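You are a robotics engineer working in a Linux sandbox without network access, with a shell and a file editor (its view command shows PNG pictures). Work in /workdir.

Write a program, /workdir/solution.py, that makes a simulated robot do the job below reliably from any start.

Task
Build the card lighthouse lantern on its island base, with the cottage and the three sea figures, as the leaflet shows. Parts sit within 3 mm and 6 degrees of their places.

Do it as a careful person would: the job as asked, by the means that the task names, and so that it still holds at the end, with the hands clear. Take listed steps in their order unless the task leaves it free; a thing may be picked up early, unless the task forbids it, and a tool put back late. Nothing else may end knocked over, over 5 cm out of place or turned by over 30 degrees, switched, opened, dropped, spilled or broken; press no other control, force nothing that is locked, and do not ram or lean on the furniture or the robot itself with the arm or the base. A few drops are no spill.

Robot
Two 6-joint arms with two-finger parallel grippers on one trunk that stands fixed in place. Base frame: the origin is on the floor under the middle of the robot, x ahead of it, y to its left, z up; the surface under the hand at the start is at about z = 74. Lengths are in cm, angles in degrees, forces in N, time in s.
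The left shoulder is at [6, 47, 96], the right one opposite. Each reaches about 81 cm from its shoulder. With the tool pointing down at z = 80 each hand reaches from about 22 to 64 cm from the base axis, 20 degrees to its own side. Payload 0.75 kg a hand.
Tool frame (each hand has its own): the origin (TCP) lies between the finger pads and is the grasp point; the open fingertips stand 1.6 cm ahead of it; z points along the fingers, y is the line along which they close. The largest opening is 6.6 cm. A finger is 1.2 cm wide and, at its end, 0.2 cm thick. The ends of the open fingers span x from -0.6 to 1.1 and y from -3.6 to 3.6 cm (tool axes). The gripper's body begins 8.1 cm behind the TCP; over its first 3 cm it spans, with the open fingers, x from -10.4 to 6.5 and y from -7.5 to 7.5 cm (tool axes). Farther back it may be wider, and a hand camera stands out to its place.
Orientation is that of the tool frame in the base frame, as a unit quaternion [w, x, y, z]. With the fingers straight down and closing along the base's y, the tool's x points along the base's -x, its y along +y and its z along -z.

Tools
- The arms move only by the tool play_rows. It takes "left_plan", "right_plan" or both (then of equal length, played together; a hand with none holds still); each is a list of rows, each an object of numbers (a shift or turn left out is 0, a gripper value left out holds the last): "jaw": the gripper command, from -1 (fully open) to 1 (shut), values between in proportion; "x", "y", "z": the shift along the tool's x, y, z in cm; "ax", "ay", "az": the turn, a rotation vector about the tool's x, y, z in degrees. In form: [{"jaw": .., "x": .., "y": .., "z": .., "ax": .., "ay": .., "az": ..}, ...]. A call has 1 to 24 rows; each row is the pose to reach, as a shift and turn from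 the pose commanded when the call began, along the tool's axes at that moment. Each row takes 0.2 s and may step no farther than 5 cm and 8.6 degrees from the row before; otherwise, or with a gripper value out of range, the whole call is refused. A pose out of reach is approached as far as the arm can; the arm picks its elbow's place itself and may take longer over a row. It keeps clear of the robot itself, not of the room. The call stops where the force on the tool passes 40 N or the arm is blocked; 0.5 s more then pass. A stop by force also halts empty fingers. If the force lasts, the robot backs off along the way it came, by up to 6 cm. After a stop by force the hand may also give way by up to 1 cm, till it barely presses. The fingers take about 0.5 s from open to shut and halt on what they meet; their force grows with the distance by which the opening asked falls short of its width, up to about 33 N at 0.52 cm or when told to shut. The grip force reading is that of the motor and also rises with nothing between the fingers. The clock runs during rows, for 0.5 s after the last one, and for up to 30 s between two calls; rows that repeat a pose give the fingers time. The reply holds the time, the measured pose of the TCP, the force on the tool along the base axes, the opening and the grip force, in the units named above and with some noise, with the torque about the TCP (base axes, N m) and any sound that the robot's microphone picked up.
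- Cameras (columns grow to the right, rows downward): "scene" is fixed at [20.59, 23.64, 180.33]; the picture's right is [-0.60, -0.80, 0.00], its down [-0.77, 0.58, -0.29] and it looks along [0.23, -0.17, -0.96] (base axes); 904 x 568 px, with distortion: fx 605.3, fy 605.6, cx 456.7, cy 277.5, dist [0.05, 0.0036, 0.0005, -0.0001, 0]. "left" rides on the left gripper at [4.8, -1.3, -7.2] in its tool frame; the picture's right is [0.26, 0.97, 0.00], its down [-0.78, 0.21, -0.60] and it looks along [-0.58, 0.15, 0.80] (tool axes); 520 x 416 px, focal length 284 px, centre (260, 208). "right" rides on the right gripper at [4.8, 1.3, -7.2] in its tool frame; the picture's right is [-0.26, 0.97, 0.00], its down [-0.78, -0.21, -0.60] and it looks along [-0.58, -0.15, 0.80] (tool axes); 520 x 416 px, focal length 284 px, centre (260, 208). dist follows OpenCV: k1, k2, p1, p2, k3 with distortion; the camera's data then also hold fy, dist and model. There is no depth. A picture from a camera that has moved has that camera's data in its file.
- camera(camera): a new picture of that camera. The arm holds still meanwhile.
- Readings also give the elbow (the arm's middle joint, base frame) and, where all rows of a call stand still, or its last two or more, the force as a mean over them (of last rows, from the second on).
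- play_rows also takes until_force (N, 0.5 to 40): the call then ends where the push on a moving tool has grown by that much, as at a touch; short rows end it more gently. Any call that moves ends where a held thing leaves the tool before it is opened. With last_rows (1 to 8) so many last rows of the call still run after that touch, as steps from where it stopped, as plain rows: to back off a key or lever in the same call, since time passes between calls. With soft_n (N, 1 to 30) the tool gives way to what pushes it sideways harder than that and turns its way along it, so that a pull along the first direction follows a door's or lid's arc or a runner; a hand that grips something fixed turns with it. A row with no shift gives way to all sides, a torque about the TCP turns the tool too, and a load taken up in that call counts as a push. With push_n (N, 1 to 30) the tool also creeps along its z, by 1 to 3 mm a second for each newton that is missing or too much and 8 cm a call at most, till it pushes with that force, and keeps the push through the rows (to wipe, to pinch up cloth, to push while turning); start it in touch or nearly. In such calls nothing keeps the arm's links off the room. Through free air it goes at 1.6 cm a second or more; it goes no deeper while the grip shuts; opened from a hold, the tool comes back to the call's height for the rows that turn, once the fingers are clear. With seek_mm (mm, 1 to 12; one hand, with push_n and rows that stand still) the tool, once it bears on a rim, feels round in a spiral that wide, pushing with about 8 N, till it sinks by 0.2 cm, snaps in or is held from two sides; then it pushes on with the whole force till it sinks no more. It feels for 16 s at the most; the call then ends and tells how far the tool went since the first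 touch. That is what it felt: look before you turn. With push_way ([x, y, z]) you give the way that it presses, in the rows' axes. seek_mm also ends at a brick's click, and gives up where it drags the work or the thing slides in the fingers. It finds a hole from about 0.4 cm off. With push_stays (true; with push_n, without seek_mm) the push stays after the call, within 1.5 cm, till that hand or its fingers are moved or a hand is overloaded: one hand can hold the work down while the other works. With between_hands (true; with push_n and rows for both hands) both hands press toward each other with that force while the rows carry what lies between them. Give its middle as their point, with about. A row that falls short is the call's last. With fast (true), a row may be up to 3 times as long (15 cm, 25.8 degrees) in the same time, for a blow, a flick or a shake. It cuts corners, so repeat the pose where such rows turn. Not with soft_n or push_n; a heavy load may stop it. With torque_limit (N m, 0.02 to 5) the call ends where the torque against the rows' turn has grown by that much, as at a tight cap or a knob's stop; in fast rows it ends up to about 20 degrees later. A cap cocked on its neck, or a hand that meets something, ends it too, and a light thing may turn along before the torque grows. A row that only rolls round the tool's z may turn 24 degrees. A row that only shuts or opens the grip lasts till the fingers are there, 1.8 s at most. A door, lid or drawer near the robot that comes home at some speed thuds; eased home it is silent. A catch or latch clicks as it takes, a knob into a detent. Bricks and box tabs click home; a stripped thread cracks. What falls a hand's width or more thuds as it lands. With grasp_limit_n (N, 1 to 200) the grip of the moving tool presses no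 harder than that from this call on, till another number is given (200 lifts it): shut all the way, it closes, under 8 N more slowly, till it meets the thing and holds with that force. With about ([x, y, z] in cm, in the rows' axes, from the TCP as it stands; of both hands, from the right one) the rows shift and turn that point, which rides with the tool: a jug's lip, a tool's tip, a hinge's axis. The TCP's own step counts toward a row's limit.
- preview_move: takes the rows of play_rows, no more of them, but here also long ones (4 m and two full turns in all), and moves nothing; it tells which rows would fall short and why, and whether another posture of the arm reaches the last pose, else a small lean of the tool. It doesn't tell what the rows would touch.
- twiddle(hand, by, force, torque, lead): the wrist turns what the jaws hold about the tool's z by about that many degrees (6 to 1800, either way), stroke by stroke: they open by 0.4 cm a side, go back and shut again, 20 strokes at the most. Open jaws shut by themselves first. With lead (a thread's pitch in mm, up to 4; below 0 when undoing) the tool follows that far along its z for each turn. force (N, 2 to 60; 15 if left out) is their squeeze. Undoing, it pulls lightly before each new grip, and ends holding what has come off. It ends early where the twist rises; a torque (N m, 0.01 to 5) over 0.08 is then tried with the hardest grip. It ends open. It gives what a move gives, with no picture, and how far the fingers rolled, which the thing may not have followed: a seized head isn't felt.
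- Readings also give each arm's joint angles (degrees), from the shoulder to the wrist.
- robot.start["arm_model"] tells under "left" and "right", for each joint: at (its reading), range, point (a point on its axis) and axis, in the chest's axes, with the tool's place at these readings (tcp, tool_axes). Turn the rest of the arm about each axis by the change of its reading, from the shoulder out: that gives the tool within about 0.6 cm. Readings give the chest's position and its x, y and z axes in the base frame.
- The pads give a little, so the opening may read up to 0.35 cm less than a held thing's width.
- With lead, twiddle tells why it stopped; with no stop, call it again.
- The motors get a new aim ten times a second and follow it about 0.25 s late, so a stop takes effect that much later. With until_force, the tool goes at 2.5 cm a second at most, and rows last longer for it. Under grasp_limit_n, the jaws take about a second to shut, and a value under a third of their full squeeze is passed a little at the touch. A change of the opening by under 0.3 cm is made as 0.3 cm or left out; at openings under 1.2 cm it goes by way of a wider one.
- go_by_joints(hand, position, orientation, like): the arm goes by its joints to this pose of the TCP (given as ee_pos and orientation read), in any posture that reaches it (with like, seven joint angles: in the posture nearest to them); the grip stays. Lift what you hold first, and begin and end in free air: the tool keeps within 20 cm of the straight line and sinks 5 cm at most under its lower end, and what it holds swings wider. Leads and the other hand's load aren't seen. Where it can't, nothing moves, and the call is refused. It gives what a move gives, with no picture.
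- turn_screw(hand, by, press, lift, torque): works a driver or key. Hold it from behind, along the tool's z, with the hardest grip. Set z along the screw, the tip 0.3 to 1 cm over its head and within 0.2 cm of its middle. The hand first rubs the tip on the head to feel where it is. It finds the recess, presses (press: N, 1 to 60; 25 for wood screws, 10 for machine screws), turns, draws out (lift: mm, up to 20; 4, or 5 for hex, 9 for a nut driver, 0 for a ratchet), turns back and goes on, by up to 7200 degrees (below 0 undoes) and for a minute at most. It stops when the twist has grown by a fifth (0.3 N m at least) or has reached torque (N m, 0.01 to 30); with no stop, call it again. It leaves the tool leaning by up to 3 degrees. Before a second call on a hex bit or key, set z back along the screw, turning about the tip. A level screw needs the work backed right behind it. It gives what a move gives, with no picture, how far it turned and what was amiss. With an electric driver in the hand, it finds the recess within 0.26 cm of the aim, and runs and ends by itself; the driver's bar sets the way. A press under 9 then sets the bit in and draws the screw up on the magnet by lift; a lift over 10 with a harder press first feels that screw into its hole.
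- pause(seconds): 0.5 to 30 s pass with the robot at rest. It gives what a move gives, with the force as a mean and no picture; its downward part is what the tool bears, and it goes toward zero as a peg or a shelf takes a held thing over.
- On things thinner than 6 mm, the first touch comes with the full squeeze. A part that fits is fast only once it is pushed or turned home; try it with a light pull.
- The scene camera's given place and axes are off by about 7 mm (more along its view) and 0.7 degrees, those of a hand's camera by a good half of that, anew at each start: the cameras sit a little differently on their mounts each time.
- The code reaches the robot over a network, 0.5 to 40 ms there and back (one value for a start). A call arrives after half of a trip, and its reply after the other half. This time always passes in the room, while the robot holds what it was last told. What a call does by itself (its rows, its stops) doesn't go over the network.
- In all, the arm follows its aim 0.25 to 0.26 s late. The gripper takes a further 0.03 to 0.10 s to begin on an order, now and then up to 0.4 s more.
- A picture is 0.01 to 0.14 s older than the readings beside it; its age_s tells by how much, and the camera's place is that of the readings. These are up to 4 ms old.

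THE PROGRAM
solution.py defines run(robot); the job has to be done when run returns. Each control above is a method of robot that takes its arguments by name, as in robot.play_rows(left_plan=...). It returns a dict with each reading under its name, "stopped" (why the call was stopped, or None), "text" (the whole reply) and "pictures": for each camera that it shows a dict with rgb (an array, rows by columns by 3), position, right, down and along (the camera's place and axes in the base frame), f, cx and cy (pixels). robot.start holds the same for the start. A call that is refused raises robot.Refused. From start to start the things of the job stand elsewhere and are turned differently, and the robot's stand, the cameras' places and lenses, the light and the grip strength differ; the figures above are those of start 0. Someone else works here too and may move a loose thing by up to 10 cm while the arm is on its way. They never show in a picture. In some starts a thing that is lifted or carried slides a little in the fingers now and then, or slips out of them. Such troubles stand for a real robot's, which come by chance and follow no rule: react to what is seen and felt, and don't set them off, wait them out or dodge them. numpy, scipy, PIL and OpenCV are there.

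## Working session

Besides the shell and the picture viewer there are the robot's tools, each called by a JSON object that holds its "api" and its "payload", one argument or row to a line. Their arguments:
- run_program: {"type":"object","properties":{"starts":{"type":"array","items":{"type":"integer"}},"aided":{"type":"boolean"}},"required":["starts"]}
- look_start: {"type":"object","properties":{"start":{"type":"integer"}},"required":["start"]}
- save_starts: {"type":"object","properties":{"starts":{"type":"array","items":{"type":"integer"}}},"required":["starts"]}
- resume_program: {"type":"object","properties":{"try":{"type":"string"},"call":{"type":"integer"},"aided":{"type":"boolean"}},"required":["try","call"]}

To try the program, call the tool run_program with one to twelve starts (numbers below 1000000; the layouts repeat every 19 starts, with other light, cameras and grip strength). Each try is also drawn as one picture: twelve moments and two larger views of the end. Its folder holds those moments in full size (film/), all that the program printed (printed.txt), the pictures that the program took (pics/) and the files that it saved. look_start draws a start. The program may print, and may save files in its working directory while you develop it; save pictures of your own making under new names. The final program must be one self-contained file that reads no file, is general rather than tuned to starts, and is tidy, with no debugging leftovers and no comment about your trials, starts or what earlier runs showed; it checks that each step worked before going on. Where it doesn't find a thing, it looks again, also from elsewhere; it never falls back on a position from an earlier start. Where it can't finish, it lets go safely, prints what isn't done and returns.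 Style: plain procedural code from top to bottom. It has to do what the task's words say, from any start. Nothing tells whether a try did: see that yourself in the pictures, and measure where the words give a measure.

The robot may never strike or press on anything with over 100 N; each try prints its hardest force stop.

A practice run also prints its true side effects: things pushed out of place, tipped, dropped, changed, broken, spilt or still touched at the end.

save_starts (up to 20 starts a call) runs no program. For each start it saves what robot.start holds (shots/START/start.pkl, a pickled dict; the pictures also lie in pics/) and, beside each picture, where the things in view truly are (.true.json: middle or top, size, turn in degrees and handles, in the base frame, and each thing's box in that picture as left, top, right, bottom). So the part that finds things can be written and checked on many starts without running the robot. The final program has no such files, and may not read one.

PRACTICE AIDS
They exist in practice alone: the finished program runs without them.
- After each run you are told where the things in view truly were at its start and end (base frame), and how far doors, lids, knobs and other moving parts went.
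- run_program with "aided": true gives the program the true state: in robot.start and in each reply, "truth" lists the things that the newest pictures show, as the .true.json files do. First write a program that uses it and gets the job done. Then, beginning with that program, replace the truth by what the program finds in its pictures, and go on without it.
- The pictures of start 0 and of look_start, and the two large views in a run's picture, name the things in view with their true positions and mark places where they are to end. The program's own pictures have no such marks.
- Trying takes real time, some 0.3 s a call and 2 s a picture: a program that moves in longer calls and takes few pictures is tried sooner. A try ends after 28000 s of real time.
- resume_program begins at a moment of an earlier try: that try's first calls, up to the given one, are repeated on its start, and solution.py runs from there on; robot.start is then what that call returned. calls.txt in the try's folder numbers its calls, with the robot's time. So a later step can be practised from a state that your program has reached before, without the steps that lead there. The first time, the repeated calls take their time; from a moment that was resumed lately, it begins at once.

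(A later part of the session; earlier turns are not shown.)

View /workdir/tmp/a.png

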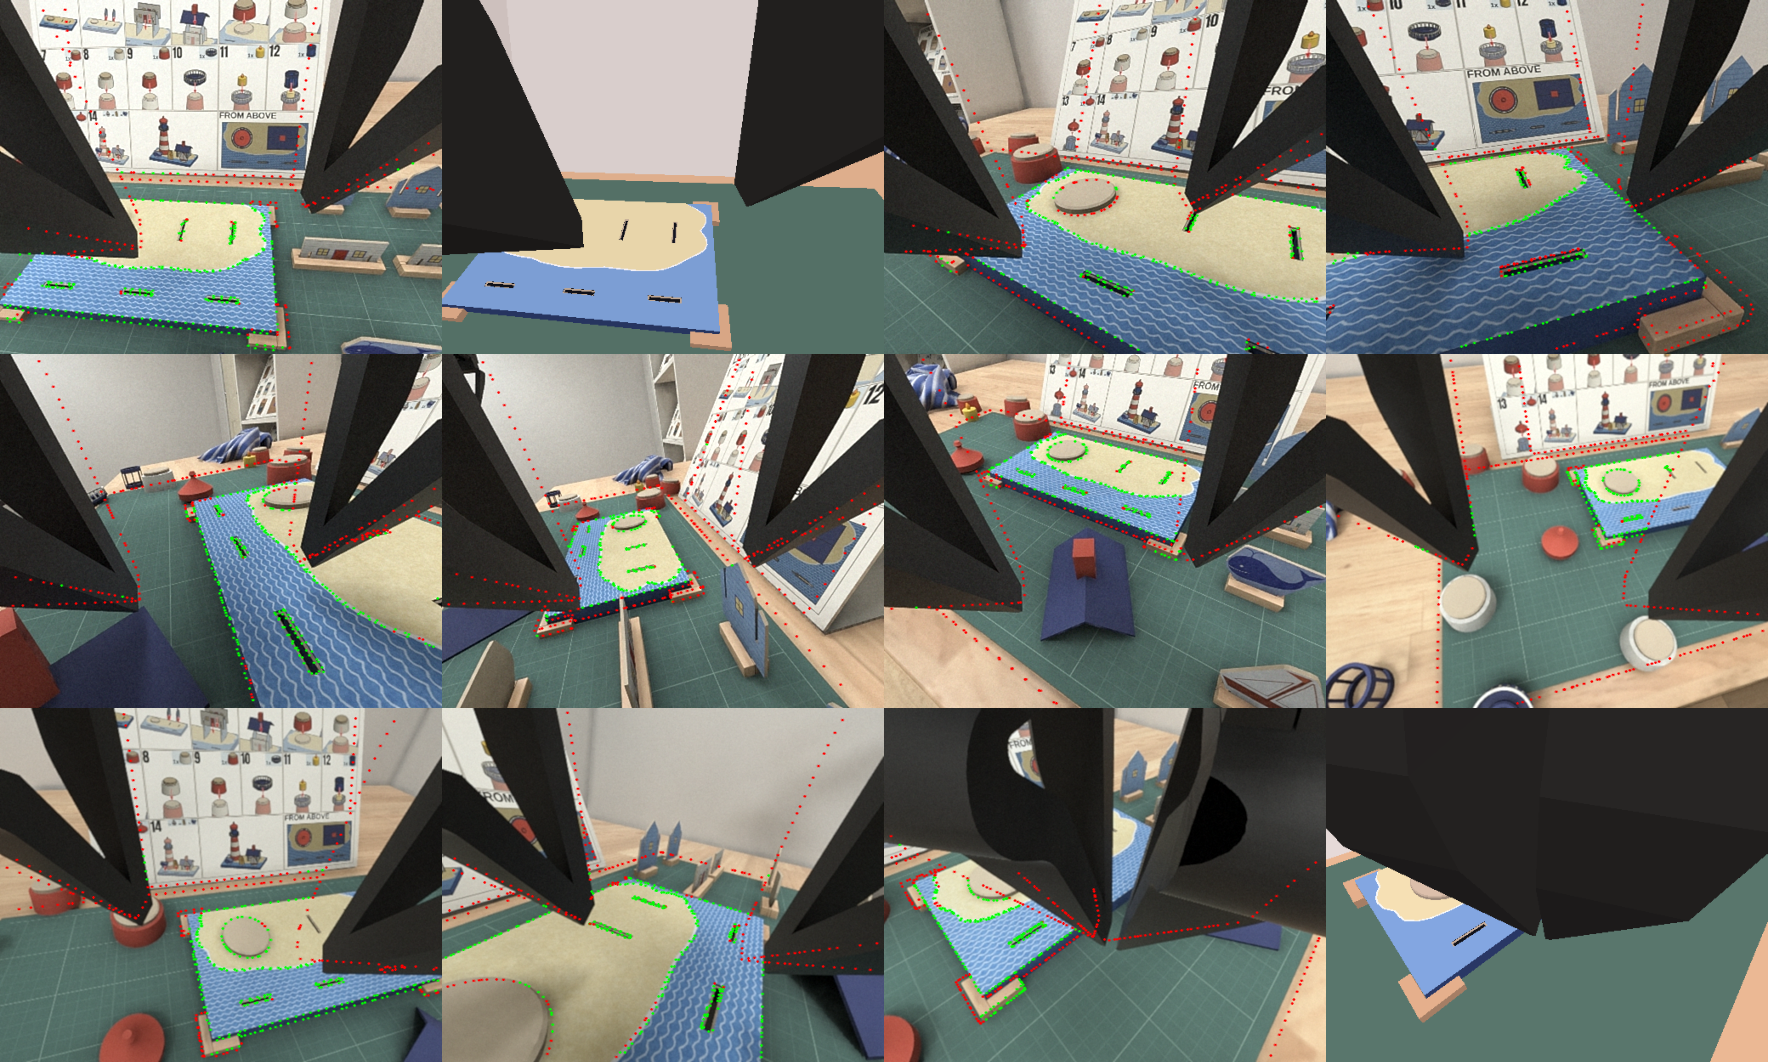

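```bash
cd /workdir; ls; wc -l dev/*; cat dev/p0_head.py dev/p1_shapes.py dev/p1b_dims.py
```

```text
dev
pics
runs
shots
solution.py
start0
tmp
   28 dev/core.py
   51 dev/kin0.py
   35 dev/lib0.py
   60 dev/p0_head.py
  115 dev/p1_shapes.py
  131 dev/p1b_dims.py
  234 dev/p2_vision.py
  654 total
"""Build the card lighthouse lantern: cottage, tower and sea figures, in the leaflet's order.

Lengths are in cm, angles in degrees, and a pose is a 4 x 4 matrix.  Every part is found by fitting a
model of its shape to the pictures, and is steered to its seat by the camera of the hand that holds it.
"""
import cv2
import numpy as np
from numpy.lib.stride_tricks import sliding_window_view
from scipy.ndimage import gaussian_filter1d
from scipy.spatial.transform import Rotation

inv, norm = np.linalg.inv, np.linalg.norm
X, Y, Z = np.eye(3)


# ---------------------------------------------------------------- poses

def pose(shift=(0, 0, 0), turn=(0, 0, 0)):
    """The pose of a shift and a rotation vector."""
    T = np.eye(4)
    T[:3, :3] = cv2.Rodrigues(np.radians(np.array(turn, float)))[0]
    T[:3, 3] = shift
    return T


def apply(T, points):
    return np.asarray(points, float) @ T[:3, :3].T + T[:3, 3]


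def turn_of(R):
    return np.degrees(Rotation.from_matrix(R[:3, :3]).as_rotvec())


def gap(A, B):
    """Shift and turn, along the base axes, that take pose B to pose A."""
    return np.r_[A[:3, 3] - B[:3, 3], turn_of(A[:3, :3] @ B[:3, :3].T)]


def nudged(T, step):
    """Pose T after a shift and a turn about its own origin, both along the base axes."""
    return pose(T[:3, 3] + step[:3], step[3:]) @ pose(-T[:3, 3]) @ T


def unit(v):
    return v / (norm(v, axis=-1, keepdims=True) + 1e-12)


def angle(a, b):
    return np.degrees(np.arctan2(norm(np.cross(a, b)), np.dot(a, b)))


def swing(a, b):
    """The shortest rotation vector from direction a to direction b."""
    return unit(np.cross(a, b)) * angle(a, b)


def heading(v):
    return np.degrees(np.arctan2(v[1], v[0]))


# ---------------------------------------------------------------- shapes of the kit and the gripper

PAINT = dict(
    backdrop=(190, 185, 178), table=(205, 168, 132), mat=(78, 108, 96), wood=(200, 160, 125),
    paper=(235, 233, 225), sea=(115, 152, 200), foam=(225, 232, 235), sand=(215, 205, 160),
    side=(50, 70, 125), tan=(192, 175, 152), lining=(150, 130, 100), slot=(20, 22, 32), hole=(0, 0, 0),
    red=(195, 80, 66), white=(222, 220, 214), navy=(64, 66, 110), yellow=(220, 192, 62),
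    orange=(215, 140, 40), gable=(112, 146, 192), wall=(205, 203, 196), pane=(205, 190, 120),
    pale=(140, 152, 205), whale=(50, 52, 135), ochre=(200, 175, 85), sail=(205, 210, 215),
    brick=(150, 60, 48), finger=(42, 41, 39))
PAINT_NAMES = list(PAINT)
COLOURS = np.array(list(PAINT.values()), np.float32)


def triangles(corners):
    """Cut a flat polygon into triangles by clipping its ears."""
    P = np.array(corners, float)
    up = np.cross(P, np.roll(P, -1, 0)).sum(0)
    out = []
    while len(P) > 3:
        for i in range(len(P)):
            ear = P[[i - 1, i, (i + 1) % len(P)]]
            sides = np.roll(ear, -1, 0) - ear
            inside = (np.cross(sides, P[:, None] - ear) @ up > 1e-9).all(1)
            if np.cross(sides[0], sides[1]) @ up > 0 and not inside.any():
                break
        out.append(ear)
        P = np.delete(P, i, 0)
    return out + [P]


def flat(corners, paint):
    return [(t, paint) for t in triangles(corners)]


def band(low, high, paint):
    """The faces between two closed loops of equally many points."""
    return [(np.array(t, float), paint) for i in range(len(low))
            for t in ((low[i - 1], low[i], high[i]), (low[i - 1], high[i], high[i - 1]))]


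def level(points, z):
    return [(x, y, z) for x, y in points]


def oblong(x0, x1, y0, y1):
    return [(x0, y0), (x1, y0), (x1, y1), (x0, y1)]


def block(x0, x1, y0, y1, z0, z1, paint, top=None):
    low, high = level(oblong(x0, x1, y0, y1), z0), level(oblong(x0, x1, y0, y1), z1)
    return band(low, high, paint) + flat(high, top or paint)


def ring(radius, z, count=32):
    a = np.arange(count) * 2 * np.pi / count
    return np.c_[radius * np.cos(a), radius * np.sin(a), np.full(count, z)]


def lathe(profile):
    """A round body from (radius, height, paint of the stretch that ends here)."""
    return [face for (r0, z0, _), (r1, z1, paint) in zip(profile, profile[1:])
            for face in band(ring(r0, z0), ring(r1, z1), paint)]


def card(outline, paint, back, prints):
    """A 2 mm card that stands in its y-z plane; outlines are drawn as seen from the front (-x)."""
    def face(points, x):
        return [(x, -u, v) for u, v in points]
    faces = flat(face(outline, -.1), paint) + flat(face(outline, .1), back)
    faces += band(face(outline, -.1), face(outline, .1), 'tan')
    for points, ink in prints:
        for x in (-.103, .103) if back == paint else (-.103,):
            faces += flat(face(points, x), ink)
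    return faces


def mirrored(half):
    return list(half) + [(-u, v) for u, v in half[::-1] if u]


def moved(faces, T):
    return [(apply(T, t), paint) for t, paint in faces]


def mesh(faces, spacing=.1):
    """Triangles with their paints, and points along all the edges that can show in a picture."""
    faces = [(t, p) for t, p in faces if norm(np.cross(t[1] - t[0], t[2] - t[0])) > 1e-7]
    tris = np.array([t for t, _ in faces])
    paint = np.array([PAINT_NAMES.index(p) for _, p in faces])
    normals = unit(np.cross(tris[:, 1] - tris[:, 0], tris[:, 2] - tris[:, 0]))
    users = {}
    for k, corners in enumerate(np.round(tris, 4).tolist()):
        for i in range(3):
            users.setdefault(tuple(sorted((tuple(corners[i - 1]), tuple(corners[i - 2])))), []).append((k, i))
    edges, sharp, points, edge_of = [], [], [], []
    for (a, b), used in users.items():
        (k, i), (m, j) = used[0], used[-1]
        bend = abs(normals[k] @ normals[m])
        marked = len(used) != 2 or paint[k] != paint[m] or bend < .6
        if marked or bend < .9999:
            count = int(np.ceil(norm(np.subtract(b, a)) / spacing))
            points.append(a + np.outer((np.arange(count) + .5) / count, np.subtract(b, a)))
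            edge_of += [len(edges)] * count
            edges.append((a, b, tris[k, i], tris[m, j]))
            sharp.append(marked)
    corners = tris.reshape(-1, 3)
    centre = (corners.min(0) + corners.max(0)) / 2
    return dict(tris=tris, paint=paint, normals=normals, edges=np.array(edges), sharp=np.array(sharp),
                points=np.vstack(points), edge_of=np.array(edge_of), centre=centre,
                radius=norm(corners - centre, axis=1).max())


@@SHAPES@@

TABLE, MAT = 74., 74.9
DECK = 1.2
ISLAND = (6.7, 12.)
MAT_EDGES = (-21., 12., -33., 33.)
SPIGOT = (2.1, 6.15)
GABLE_SLOTS = ((2.4, -2.43), (2.4, -7.93))
FIGURE_SLOTS = dict(whale=(-4.65, 7.57), seahorse=(-4.65, 0.), boat=(-4.65, -7.57))
COAST = [(6.7, 10.1), (5.7, 10.63), (4.55, 10.72), (4.04, 11.1), (3.37, 11.42), (2.7, 11.5), (1.8, 11.33), (1., 10.82), (.3, 10.78), (-.39, 10.64), (-1.1, 9.9), (-1.5, 9.), (-1.75, 7.4), (-1.85, 6.), (-2.21, 4.8), (-2.5, 2.7), (-2.52, 1.2), (-2.24, -1.6), (-2.37, -4.9), (-2.24, -6.4), (-2.0, -7.32), (-1.5, -8.4), (-.8, -9.4), (0., -10.7), (.47, -11.15), (1.05, -11.37), (1.8, -11.3), (2.75, -10.74), (3.4, -11.15), (3.9, -11.35), (4.7, -11.34), (5.2, -11.12), (6., -10.15), (6.7, -9.)]
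DRUMS = (3., 2.8, 2.6, 2.4, 2.2)
DRUM = dict(h=2.8, top=3.2, taper=.2, wall=.33, bevel=.1)
SLOT = dict(w=.225, l=1.43, w2=.125, l2=1.33, d1=.03, d2=.13)
TAB = [(-1.6, 1), (-1.3, 1), (-1.3, .1), (-1.22, 0), (1.22, 0), (1.3, .1), (1.3, 1), (1.6, 1)]
GALLERY = [(1.65, .5, ''), (1.7, 0, 'navy'), (2.5, 0, 'navy'), (2.8, .6, 'navy'), (2.8, .9, 'navy'), (1.66, .9, 'navy'),
           (1.62, 1.3, 'navy'), (1.27, 1.3, 'navy'), (1.23, .9, 'navy'), (0, .9, 'navy')]
RAIL = [(2.6, 1.8, ''), (2.8, 1.8, 'white'), (2.8, 2, 'white'), (2.6, 2, 'white'), (2.6, 1.8, 'white')]
LIGHT = [(0, 0, ''), (1.12, 0, 'yellow'), (1.2, .1, 'yellow'), (1.2, 1.9, 'yellow'), (.2, 1.9, 'yellow'),
         (.35, 2.3, 'orange'), (.27, 2.7, 'orange'), (0, 3.1, 'orange')]
GLAZING = dict(inner=1.7, low=.6, high=3.5, bar=.12)
DOME = [(0, 0, ''), (1.55, 0, 'red'), (1.65, .1, 'red'), (1.65, .4, 'red'), (2.3, .4, 'red'), (2.3, 1.1, 'red'),
        (.3, 2.9, 'red'), (.28, 3.2, 'red'), (.42, 3.45, 'red'), (.28, 3.8, 'red'), (0, 3.8, 'red')]
ROOF = dict(half=3.18, rise=2.5, tx=.12, tz=.16, ridge=2.76, chimney=.8)
GABLE = [(1.22, 0), (1.3, .1), (1.3, 1), (2.8, 1), (2.8, 5), (2.2, 5.47), (2.13, 5.35), (2.13, 2.95), (1.87, 2.95),
         (1.87, 5.4), (1.55, 5.98), (0, 7.2)]
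WALL = [(2.52, 0), (2.63, .4), (2.63, 2), (2.89, 2), (2.89, .4), (3., 0), (3.6, 0), (3.6, 4)]
WHALE = [(2.98, 4.24), (-2., 4.6), (-2.63, 2.77), (-2.5, 2.1)]
SEAHORSE = [(1.4, 4.2), (.9, 5.85), (.35, 6.35), (-.45, 6.4), (-1.6, 5.3)]
BOAT = [(2.5, 2.56), (.4, 6.3), (.1, 6.4), (-.76, 6.06), (-2.27, 2.43)]
HOLDER = dict(w=.7, l=1.85, long=4.15, h=.9)
LEAFLET = dict(x=14.5, y0=-17.5, y1=17.5, dx=14., z0=-.7, z1=25.)
FINGER = [[(.9, 0, 1.6), (.9, .2, 1.6), (-.3, .2, 1.6), (-.3, 0, 1.6)],
          [(2.8, .4, -4.5), (2.8, 2.5, -4.5), (-2.8, 2.5, -4.5), (-2.8, .4, -4.5)],
          [(2.8, .5, -6.), (2.8, 2.6, -6.), (-2.8, 2.6, -6.), (-2.8, .5, -6.)],
          [(2., .5, -7.3), (2., 2.6, -7.3), (-2., 2.6, -7.3), (-2., .5, -7.3)]]
@@SPLIT@@

def slot_faces(T):
    loops = [level(oblong(-w, w, -h, h), z) for w, h, z in (
        (SLOT['w'], SLOT['l'], DECK + .009), (SLOT['w'], SLOT['l'], DECK - SLOT['d1']),
        (SLOT['w2'], SLOT['l2'], DECK - SLOT['d2']), (SLOT['w2'], SLOT['l2'], .1))]
    faces = flat(loops[0], 'hole') + flat(loops[3], 'slot')
    for k, paint in enumerate(('slot', 'tan', 'slot')):
        faces += band(loops[k], loops[k + 1], paint)
    return moved(faces, T)


def spigot_profile(radius, z):
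    return [(radius, z, 'tan'), (radius, z + DRUM['top'] - DRUM['h'] - DRUM['bevel'], 'tan'),
            (radius - DRUM['bevel'], z + DRUM['top'] - DRUM['h'], 'tan'), (0, z + DRUM['top'] - DRUM['h'], 'tan')]


def island_faces():
    a, b = ISLAND
    faces = block(-a, a, -b, b, 0, DECK, 'side', 'sea')
    if len(COAST):
        coast = np.array(COAST)
        inward = unit(np.roll(coast, -1, 0) - np.roll(coast, 1, 0))[:, ::-1] * [-1, 1]
        beach = coast + .13 * inward
        beach[[0, -1], 0] = a
        faces += flat(level(coast, DECK + .003), 'foam') + flat(level(beach, DECK + .006), 'sand')
    faces += moved(lathe(spigot_profile(DRUMS[0] - DRUM['wall'], DECK)), pose(SPIGOT + (0,)))
    for spot in GABLE_SLOTS:
        faces += slot_faces(pose(spot + (0,), 90 * Z))
    for spot in FIGURE_SLOTS.values():
        faces += slot_faces(pose(spot + (0,)))
    for sx in (-1, 1):
        for sy in (-1, 1):
            corner = [(sx * (a + u), sy * (b + v)) for u, v in
                      ((.05, .05), (-2.2, .05), (-2.2, .85), (.85, .85), (.85, -2.2), (.05, -2.2))]
            faces += band(level(corner, 0), level(corner, .8), 'wood') + flat(level(corner, .8), 'wood')
    return faces


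def drum_faces(radius, paint):
    top = radius - DRUM['taper']
    return lathe([(0, 2.4, ''), (radius - .3, 0, 'lining'), (radius, 0, 'lining'), (top, DRUM['h'], paint),
                  (top - DRUM['wall'], DRUM['h'], paint)] + spigot_profile(top - DRUM['wall'], DRUM['h'])[1:])


def glazing_faces(bars):
    inner, faces = GLAZING['inner'], []
    for z0, z1 in ((0, GLAZING['low']), (GLAZING['high'], 4)):
        faces += lathe([(r, z, 'navy') for r, z in ((inner, z0), (2, z0), (2, z1), (inner, z1), (inner, z0))])
    for k in range(bars):
        faces += moved(block(inner, 1.98, -GLAZING['bar'], GLAZING['bar'], GLAZING['low'], GLAZING['high'], 'navy'),
                       pose(turn=45 * k * Z))
    return faces


def roof_faces():
    w, c = ROOF['half'], ROOF['chimney']
    section = mirrored([(w, 0), (w + ROOF['tx'], ROOF['tz']), (0, ROOF['ridge'])]) + [(0, ROOF['rise'])]
    ends = [[(u, y, v) for u, v in section] for y in (-4.2, 4.2)]
    return band(*ends, 'navy') + flat(ends[0], 'navy') + flat(ends[1], 'navy') + block(-c, c, -c, c, 1.95 + .05, 5, 'red')


def finger_faces(side):
    loops = [np.array(loop) * [1, side, 1] for loop in FINGER]
    return flat(loops[0], 'finger') + [f for a, b in zip(loops, loops[1:]) for f in band(a, b, 'finger')]


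def leaflet_faces():
    x0, x1, y0, y1 = LEAFLET['x'], LEAFLET['x'] + LEAFLET['dx'], LEAFLET['y0'], LEAFLET['y1']
    z0, z1 = LEAFLET['z0'], LEAFLET['z1']
    return flat([(x0, y0, z0), (x0, y1, z0), (x1, y1, z1), (x1, y0, z1)], 'paper')


FACES = dict(
    table=lambda: flat(level(oblong(24, 110, -70, 90), TABLE), 'table'),
    mat=lambda: block(*MAT_EDGES, TABLE - MAT, 0, 'wood', 'mat'),
    island=island_faces,
    leaflet=leaflet_faces,
    drum1=lambda: drum_faces(DRUMS[0], 'red'),
    drum2=lambda: drum_faces(DRUMS[1], 'white'),
    drum3=lambda: drum_faces(DRUMS[2], 'red'),
    drum4=lambda: drum_faces(DRUMS[3], 'white'),
    drum5=lambda: drum_faces(DRUMS[4], 'red'),
    gallery=lambda: lathe(GALLERY) + lathe(RAIL),
    light=lambda: lathe(LIGHT),
    glazing=lambda: glazing_faces(0),
    dome=lambda: lathe(DOME),
    roof=roof_faces,
    gable=lambda: card(mirrored(GABLE), 'gable', 'gable', [(oblong(-.5, .5, 3.43, 4.43), 'pane')]),
    wall=lambda: card(mirrored(WALL), 'wall', 'wall', [(oblong(-.6, .6, .01, 2.65), 'brick')]),
    whale=lambda: card(TAB + WHALE, 'pale', 'lining', [([(-2.45, 2.6), (-2., 1.9), (-.8, 1.55), (1., 1.65), (1.9, 2.2), (2.2, 3.4), (1.6, 2.75), (.8, 2.7), (-.5, 3.7), (-1.3, 3.85), (-2.1, 3.5)], 'whale')]),
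    seahorse=lambda: card(TAB + SEAHORSE, 'ochre', 'lining', []),
    boat=lambda: card(TAB + BOAT, 'sail', 'lining', [([(-2.15, 2.45), (-1.65, 1.55), (1.6, 1.55), (2.35, 2.45)], 'brick')]),
    holder=lambda: block(-HOLDER['w'], HOLDER['w'], -HOLDER['l'], HOLDER['l'], 0, HOLDER['h'], 'wood'),
    long_holder=lambda: block(-HOLDER['w'], HOLDER['w'], -HOLDER['long'], HOLDER['long'], 0, HOLDER['h'], 'wood'),
    finger_a=lambda: finger_faces(1),
    finger_b=lambda: finger_faces(-1))
SHAPES = {name: mesh(make(), dict(table=2., mat=.4, leaflet=.4).get(name, .1)) for name, make in FACES.items()}
```

```bash
cd /workdir; cat dev/p2_vision.py dev/core.py tmp/t1.py
```

```text
# ---------------------------------------------------------------- fitting shapes to pictures

OPPONENT = np.array([[1, -1, 0], [.5, .5, -1], [.2, .2, .2]], np.float32).T
PROFILE = np.arange(-3.75, 4, .5)
WINDOW = np.exp(-.5 * (PROFILE / 2.4) ** 2) / np.exp(-.5 * (PROFILE / 2.4) ** 2).sum()
SCATTER = np.random.default_rng(0).standard_normal((1200, 6))


def body(shape, T, name=None):
    return dict(shape=shape, pose=T, name=name)


def view_of(picture):
    """A picture as an ideal pinhole view, with the camera's pose as it is read."""
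    image = picture['rgb']
    centre = np.array([picture['cx'], picture['cy']]) - .5
    f = picture['f']
    if 'dist' in picture:
        given = np.array([[f, 0, centre[0]], [0, picture['fy'], centre[1]], [0, 0, 1]])
        ideal = np.array([[f, 0, centre[0]], [0, f, centre[1]], [0, 0, 1]])
        image = cv2.undistort(image, given, np.array(picture['dist'], float), None, ideal)
    T = pose(picture['position'])
    T[:3, :3] = Rotation.from_matrix(np.array([picture[k] for k in ('right', 'down', 'along')]).T).as_matrix()
    return dict(image=image.astype(np.float32), f=f, centre=centre, pose=T, gain=np.ones(3, np.float32))


def project(view, points):
    """Pixels and depths of points."""
    P = apply(inv(view['pose']), points)
    return P[..., :2] / np.maximum(P[..., 2:], .05) * view['f'] + view['centre'], P[..., 2]


def rays_at(view, pixels):
    slopes = (pixels - view['centre']) / view['f']
    return np.concatenate([slopes, np.ones_like(slopes[..., :1])], -1) @ view['pose'][:3, :3].T


def in_frame(view, pixels, margin):
    return ((pixels > margin) & (pixels < np.array(view['image'].shape[1::-1]) - 1 - margin)).all(-1)


def sample(image, pixels):
    grid = pixels.reshape(-1, pixels.shape[-2], 2).astype(np.float32)
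    found = cv2.remap(image, grid, None, cv2.INTER_LINEAR, borderMode=cv2.BORDER_REPLICATE)
    return found.reshape(pixels.shape[:-1] + image.shape[2:])


def cast(view, pixels, bodies):
    """What the bodies would show at these pixels: depth, colour, paint and the body's number."""
    rays = rays_at(view, pixels).reshape(-1, 3)
    near, shade = np.full(len(rays), 1e-3), np.ones(len(rays), np.float32)
    paint, owner = np.zeros(len(rays), int), np.full(len(rays), -1)
    for k, b in enumerate(bodies):
        shape, R = b['shape'], b['pose'][:3, :3]
        eye, local = (view['pose'][:3, 3] - b['pose'][:3, 3]) @ R, rays @ R
        to = shape['centre'] - eye
        close = np.flatnonzero(unit(local) @ to >= np.sqrt(to @ to - shape['radius'] ** 2)
                               if norm(to) > shape['radius'] else near)
        if not len(close):
            continue
        V = shape['tris'] - eye
        dual = np.cross(V[:, [1, 2, 0]], V[:, [2, 0, 1]])
        dual = (dual / ((dual[:, 0] * V[:, 0]).sum(1) + 1e-12)[:, None, None]).astype(np.float32)
        u, v, w = (local[close].astype(np.float32) @ dual[:, i].T for i in range(3))
        hits = (u + v + w) * (np.minimum(np.minimum(u, v), w) >= 0)
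        holes = shape['paint'] == PAINT_NAMES.index('hole')
        if holes.any():
            skin = np.ptp(shape['tris'][:, :, 2], axis=1) + abs(shape['tris'][:, 0, 2] - DECK) < .02
            hits[np.ix_(hits[:, holes].any(1), skin)] = 0
        face = hits.argmax(1)
        hit = hits[np.arange(len(face)), face]
        nearer = hit > near[close]
        close, face = close[nearer], face[nearer]
        upward = shape['normals'] @ R[2] * -np.sign((shape['normals'] * V[:, 0]).sum(1))
        near[close], paint[close], owner[close] = hit[nearer], shape['paint'][face], k
        shade[close] = .72 + .28 * upward[face]
    colour = np.minimum(COLOURS[paint] * shade[:, None] * view['gain'], 250)
    size = pixels.shape[:-1]
    return (1 / near).reshape(size), colour.reshape(size + (3,)), paint.reshape(size), owner.reshape(size)


def expose(view, bodies):
    """Take the picture's brightness and colour cast from the large known surfaces in it."""
    height, width = view['image'].shape[:2]
    pixels = np.stack(np.meshgrid(np.arange(6, width, 12.), np.arange(6, height, 12.)), -1)
    view['gain'] = np.ones(3, np.float32)
    _, colour, paint, _ = cast(view, pixels, bodies)
    seen = sample(cv2.blur(view['image'], (5, 5)), pixels)
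    ratio = np.log((seen + 4) / (colour + 4))
    known = np.isin(paint, [PAINT_NAMES.index(p) for p in ('table', 'mat', 'sea', 'sand', 'tan', 'red', 'white')])
    known &= (np.ptp(ratio, axis=-1) < .35) & (ratio.mean(-1) > -.8) & (seen.max(-1) < 252)
    if known.sum() > 12:
        view['gain'] = np.exp(np.median(ratio[known], axis=0)).astype(np.float32)


def outline(view, movers, others, cell, span):
    """Points on the movers' visible edges, with the colours expected across each of them."""
    eye, points, tangents = view['pose'][:3, 3], [], []
    for b in movers:
        shape = b['shape']
        E = shape['edges'] - apply(inv(b['pose']), eye)
        plane = np.cross(E[:, 0], E[:, 1])
        shown = (shape['sharp'] | ((plane * E[:, 2]).sum(1) * (plane * E[:, 3]).sum(1) > 0))[shape['edge_of']]
        points.append(apply(b['pose'], shape['points'][shown]))
        tangents.append(unit(E[:, 1] - E[:, 0])[shape['edge_of'][shown]] @ b['pose'][:3, :3].T)
    points, tangents = np.vstack(points), np.vstack(tangents)
    pixels, depth = project(view, points)
    along = project(view, points + .01 * tangents)[0] - pixels
    normals = unit(along)[:, ::-1] * [1, -1]
    keep = np.flatnonzero(in_frame(view, pixels, 4) & (depth > 1.5) & (norm(along, axis=1) * depth > .002 * view['f']))
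    slant = np.round(np.arctan2(normals[keep, 1], normals[keep, 0]) * 4 / np.pi) % 4
    lane = np.round((pixels[keep] * normals[keep] * np.sign(normals[keep] @ [1, .41])[:, None]).sum(1) / 1.5) % 3
    cells = np.c_[pixels[keep] // cell, slant, lane] @ [1, 1e3, 1e6, 1e7]
    keep = keep[np.unique(cells, return_index=True)[1]]
    bodies = movers + others
    reach, colour, _, _ = cast(view, pixels[keep, None] + normals[keep, None] * [[-.25], [.25]], bodies)
    keep = keep[(reach.max(1) > depth[keep] - .06) & (norm(colour[:, 0] - colour[:, 1], axis=1) > 12)]
    keep = keep[np.linspace(0, len(keep) - 1, min(len(keep), 450)).astype(int)]
    reach, colour, _, owner = cast(view, pixels[keep, None] + normals[keep, None] * span[:, None], bodies)
    free = ~((owner >= len(movers)) & (reach < depth[keep, None] - .5)).any(1)
    keep = keep[free]
    return points[keep], pixels[keep], normals[keep], colour[free]


def flow(view, points, pivot):
    """How the points' pixels move with a small shift and turn about the pivot (points x 2 x 6)."""
    P = apply(inv(view['pose']), points)
    D = view['pose'][:3, :3].T
    lens = (D[None, :2] - P[:, :2, None] / P[:, 2:, None] * D[None, 2:]) * view['f'] / P[:, 2:, None]
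    return np.concatenate([lens, np.radians(np.cross((points - pivot)[:, None], lens))], 2)


def tint(colours):
    """Colour coordinates that shading changes little."""
    return np.log(colours + 12) @ (OPPONENT * np.float32([1, 1, .5]))


def search(view, movers, others, pivot, mean, spread):
    """Try many motions of the movers, drawn from a Gaussian, for the colours on both sides of their edges."""
    points, pixels, normals, colour = outline(view, movers, others, 6, np.array([-2., 2.]))
    wanted = tint(colour)
    useful = np.flatnonzero(norm(wanted[:, 0] - wanted[:, 1], axis=1) > .1)
    if len(useful) < 8:
        return mean
    useful = useful[np.linspace(0, len(useful) - 1, min(len(useful), 160)).astype(int)]
    points, normals, wanted = points[useful], normals[useful], wanted[useful]
    J = np.einsum('ni,nij->nj', normals, flow(view, points, pivot))
    seen = tint(cv2.GaussianBlur(view['image'], (0, 0), 1))
    start, prior, best = mean, inv(spread), mean
    for _ in range(5):
        width = np.clip(.5 * np.sqrt(np.median(((J @ spread) * J).sum(1))), 2, 6)
        tries = np.vstack([best, mean + SCATTER @ np.linalg.cholesky(spread).T])
        turns = Rotation.from_rotvec(np.radians(tries[:, 3:])).as_matrix()
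        at = project(view, (points - pivot) @ turns.transpose(0, 2, 1) + pivot + tries[:, None, :3])[0]
        left, right = sample(seen, at - width * normals), sample(seen, at + width * normals)
        miss = [((side - wanted[:, i]) ** 2).sum(-1) for i, side in enumerate((left, right))]
        jump = wanted[:, 1] - wanted[:, 0]
        contrast = np.clip(((right - left) * jump).sum(-1) / (jump ** 2).sum(-1), 0, 1)
        score = (contrast * (np.exp(-miss[0] / .05) + np.exp(-miss[1] / .05))).mean(1) / 2
        score -= .002 * (((tries - start) @ prior) * (tries - start)).sum(1)
        elite = tries[np.argsort(-score)[:25]]
        best, mean, spread = elite[0], elite[:12].mean(0), .8 * np.cov(elite.T) + .08 * spread
    return best


def match(view, pixels, normals, colour, reach):
    """How well the picture agrees with the expected colours, for shifts across each edge."""
    shifts = np.arange(-reach, reach + .1, .5)
    across = np.arange(PROFILE[0] - reach, PROFILE[-1] + reach + .1, .5)
    line = pixels[:, None] + normals[:, None] * across[:, None]
    sideways = normals[:, None, ::-1] * [1, -1]
    seen = sum(sample(view['image'], line + k * sideways) for k in (-1.2, 0, 1.2)) / 3
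    seen = sliding_window_view(seen, len(PROFILE), axis=1).swapaxes(2, 3)
    wanted = gaussian_filter1d(colour, 1.7, axis=1, mode='nearest')[:, None]
    (seen_mean, seen), (wanted_mean, wanted) = [
        (WINDOW @ c, (c - (WINDOW @ c)[:, :, None]) @ OPPONENT / ((WINDOW @ c).mean(-1) + 15)[..., None, None])
        for c in (seen, wanted)]
    seen_size, wanted_size = np.sqrt((seen ** 2).sum(-1) @ WINDOW), np.sqrt((wanted ** 2).sum(-1) @ WINDOW)
    likeness = np.maximum((seen * wanted).sum(-1) @ WINDOW / (seen_size * wanted_size + 1e-6), 0)
    strength = np.minimum(seen_size / wanted_size, 1.6 * wanted_size / (seen_size + 1e-6))
    same = np.exp(-((tint(seen_mean) - tint(wanted_mean)) ** 2).sum(-1) / .08)
    grade = likeness ** 3 * np.minimum(1.5 * strength, 1) * same
    return shifts, likeness ** 3 * seen_size, grade, np.minimum(wanted_size[:, 0] / .12, 1)


def edge_offsets(view, movers, others, reach, cell):
    """For points on the movers' edges: how far off the edge lies in the picture, and how sure that is."""
    points, pixels, normals, colour = outline(view, movers, others, cell, PROFILE)
    if len(points) < 4:
        return points[:0], normals[:0], np.zeros(0), np.zeros(0), np.zeros(0)
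    shifts, height, grade, worth = match(view, pixels, normals, colour, reach)
    peak = (height[:, 1:-1] >= height[:, :-2]) & (height[:, 1:-1] > height[:, 2:])
    rated = peak * grade[:, 1:-1]
    k, rows = (rated * np.exp(-.5 * (shifts[1:-1] / reach) ** 2)).argmax(1), np.arange(len(points))
    a, b, c = height[rows, k], height[rows, k + 1], height[rows, k + 2]
    offsets = shifts[k + 1] + .25 * np.clip((c - a) / (2 * b - a - c + 1e-9), -1, 1)
    return points, normals, offsets, rated[rows, k], worth


def fit(view, movers, others, pivot, spread, coarse=True):
    """The rigid motion of the movers that fits them to the picture, given its expected covariance.

    Returns the motion as a pose and as shift and turn about the pivot, its covariance, the share of
    the expected edges that was found, and their number.
    """
    def shifted(step):
        M = pose(pivot + step[:3], step[3:]) @ pose(-pivot)
        return M, [dict(b, pose=M @ b['pose']) for b in movers]

    step, prior = np.zeros(6), inv(spread)
    if coarse:
        step = search(view, movers, others, pivot, step, spread)
    information, share, count = prior, 0., 0
    cell = np.clip(movers[0]['shape']['radius'] * view['f'] / norm(pivot - view['pose'][:3, 3]) / 12, 2.5, 6)
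    for reach, slack in ((7, 3), (4, 1.5), (2.5, .8), (2, .7))[0 if coarse else 1:]:
        points, normals, offsets, grade, worth = edge_offsets(view, shifted(step)[1], others, reach, cell)
        if len(points) < 4:
            break
        J = np.einsum('ni,nij->nj', normals, flow(view, points, pivot + step[:3]))
        change = np.zeros(6)
        for scale in np.geomspace(reach, slack, 6):
            weight = grade * worth / (1 + ((offsets - J @ change) / scale) ** 2) ** 2
            information = J.T @ (J * weight[:, None]) + prior
            change = np.linalg.solve(information, J.T @ (weight * offsets) - prior @ step)
        step = np.r_[step[:3] + change[:3], turn_of(pose(turn=change[3:]) @ pose(turn=step[3:]))]
        found = (grade > .3) & (abs(offsets - J @ change) < 1.2)
        share, count = worth @ found / worth.sum(), int(found.sum())
    return dict(motion=shifted(step)[0], step=step, spread=inv(information), share=share, count=count)


def spread_of(shift, turn):
    return np.diag(np.r_[np.broadcast_to(shift, 3), np.broadcast_to(turn, 3)] ** 2.)


# dev loader: exec the vision parts into this namespace
import os,sys,pickle,json,time,glob
_d=os.path.dirname(os.path.abspath(__file__))+'/'
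def _rd(n): return open(_d+n).read()
def source(parts=('p2_vision.py',)):
    return _rd('p0_head.py')+_rd('p1_shapes.py').replace('@@SHAPES@@',_rd('p1b_dims.py').replace('@@SPLIT@@',''))+''.join(_rd(p) for p in parts)
exec(source())
np.set_printoptions(precision=2,suppress=True,linewidth=170)
sys.path.insert(0,'/workdir/tmp')
from zoom import pack,load
def tool_of(r,h):
    q=r[h+'_orientation']; T=pose(r[h+'_ee_pos']); T[:3,:3]=Rotation.from_quat([*q[1:],q[0]]).as_matrix(); return T
def overlay(view,movers,others,s=1.,box=None,reach=2.5):
    im=cv2.resize(view['image'][:,:,::-1].astype('u1'),None,fx=s,fy=s,interpolation=cv2.INTER_CUBIC)
    pts,n,off,g,w=edge_offsets(view,movers,others,reach,3)
    for p,o,gg in zip(project(view,pts)[0],off,g):
        col=(0,255,0) if gg>.3 and abs(o)<1.2 else (0,0,255)
        cv2.circle(im,tuple(int(v) for v in ((p+.5)*s-.5)*16),int(16*(.6+s/8)),col,-1,cv2.LINE_AA,4)
    if box is not None:
        if box is True:
            px=project(view,pts)[0]; box=(*(px.min(0)-12),*(px.max(0)+12)) if len(px) else (0,0,50,50)
        x0,y0,x1,y1=[max(0,int(v*s)) for v in box]; im=im[y0:y1,x0:x1]
    return np.ascontiguousarray(im[::-1,::-1]) if view['image'].shape[1]==520 else im
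def render(view,bodies):
    h,w=view['image'].shape[:2]; out=[]
    for y in range(0,h,16):
        out.append(cast(view,np.stack(np.meshgrid(np.arange(w)*1.,np.arange(y,min(h,y+16))*1.),-1),bodies)[1])
    im=np.vstack(out)[:,:,::-1].astype('u1'); return np.ascontiguousarray(im[::-1,::-1]) if w==520 else im
import sys; sys.path.insert(0,'dev'); from core import *
def fingers(r,h,T=None):
    T=tool_of(r,h) if T is None else T; o=r[h+'_opening']/2
    return [body(SHAPES['finger_a'],T@pose(o*Y)),body(SHAPES['finger_b'],T@pose(-o*Y))]
d='runs/004_start0/'; K=pose((52,3.5,MAT)); ims=[]; out={}
kit=[body(SHAPES['island'],K)]; rest=[body(SHAPES['mat'],K),body(SHAPES['leaflet'],K),body(SHAPES['table'],pose())]
for k in (0,1,2,3,4,5,6,7,8,12,18,19,21,22,23,24,25,35,36,41):
    x=load(d+f'v{k:02d}.pkl'); v=view_of(x['pic']); h=x['cam']; t=time.time()
    F=fingers(x['r'],h); expose(v,kit+rest+F); T0=v['pose'].copy()
    for it in range(2):
        f=fit(v,kit,rest+F,tool_of(x['r'],h)[:3,3],spread_of(.6/(1+2*it),2/(1+2*it)))
        M=inv(f['motion']); v['pose']=M@v['pose']; F=[dict(b,pose=M@b['pose']) for b in F]
    print(k,gap(v['pose'],T0),round(f['share'],2),f['count'],v['gain'],round(time.time()-t,2)); out[k]=v['pose']
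    if k in(0,3,5,6,12,19,21,22,25,41): ims.append(overlay(v,kit+rest[:2]+F,rest[2:],.85))
    if k in(0,41): ims.append(cv2.resize(render(v,kit+rest+F),None,fx=.85,fy=.85))
cv2.imwrite('tmp/a.png',pack(ims,1800)); pickle.dump(out,open('tmp/poses4.pk','wb'))
```

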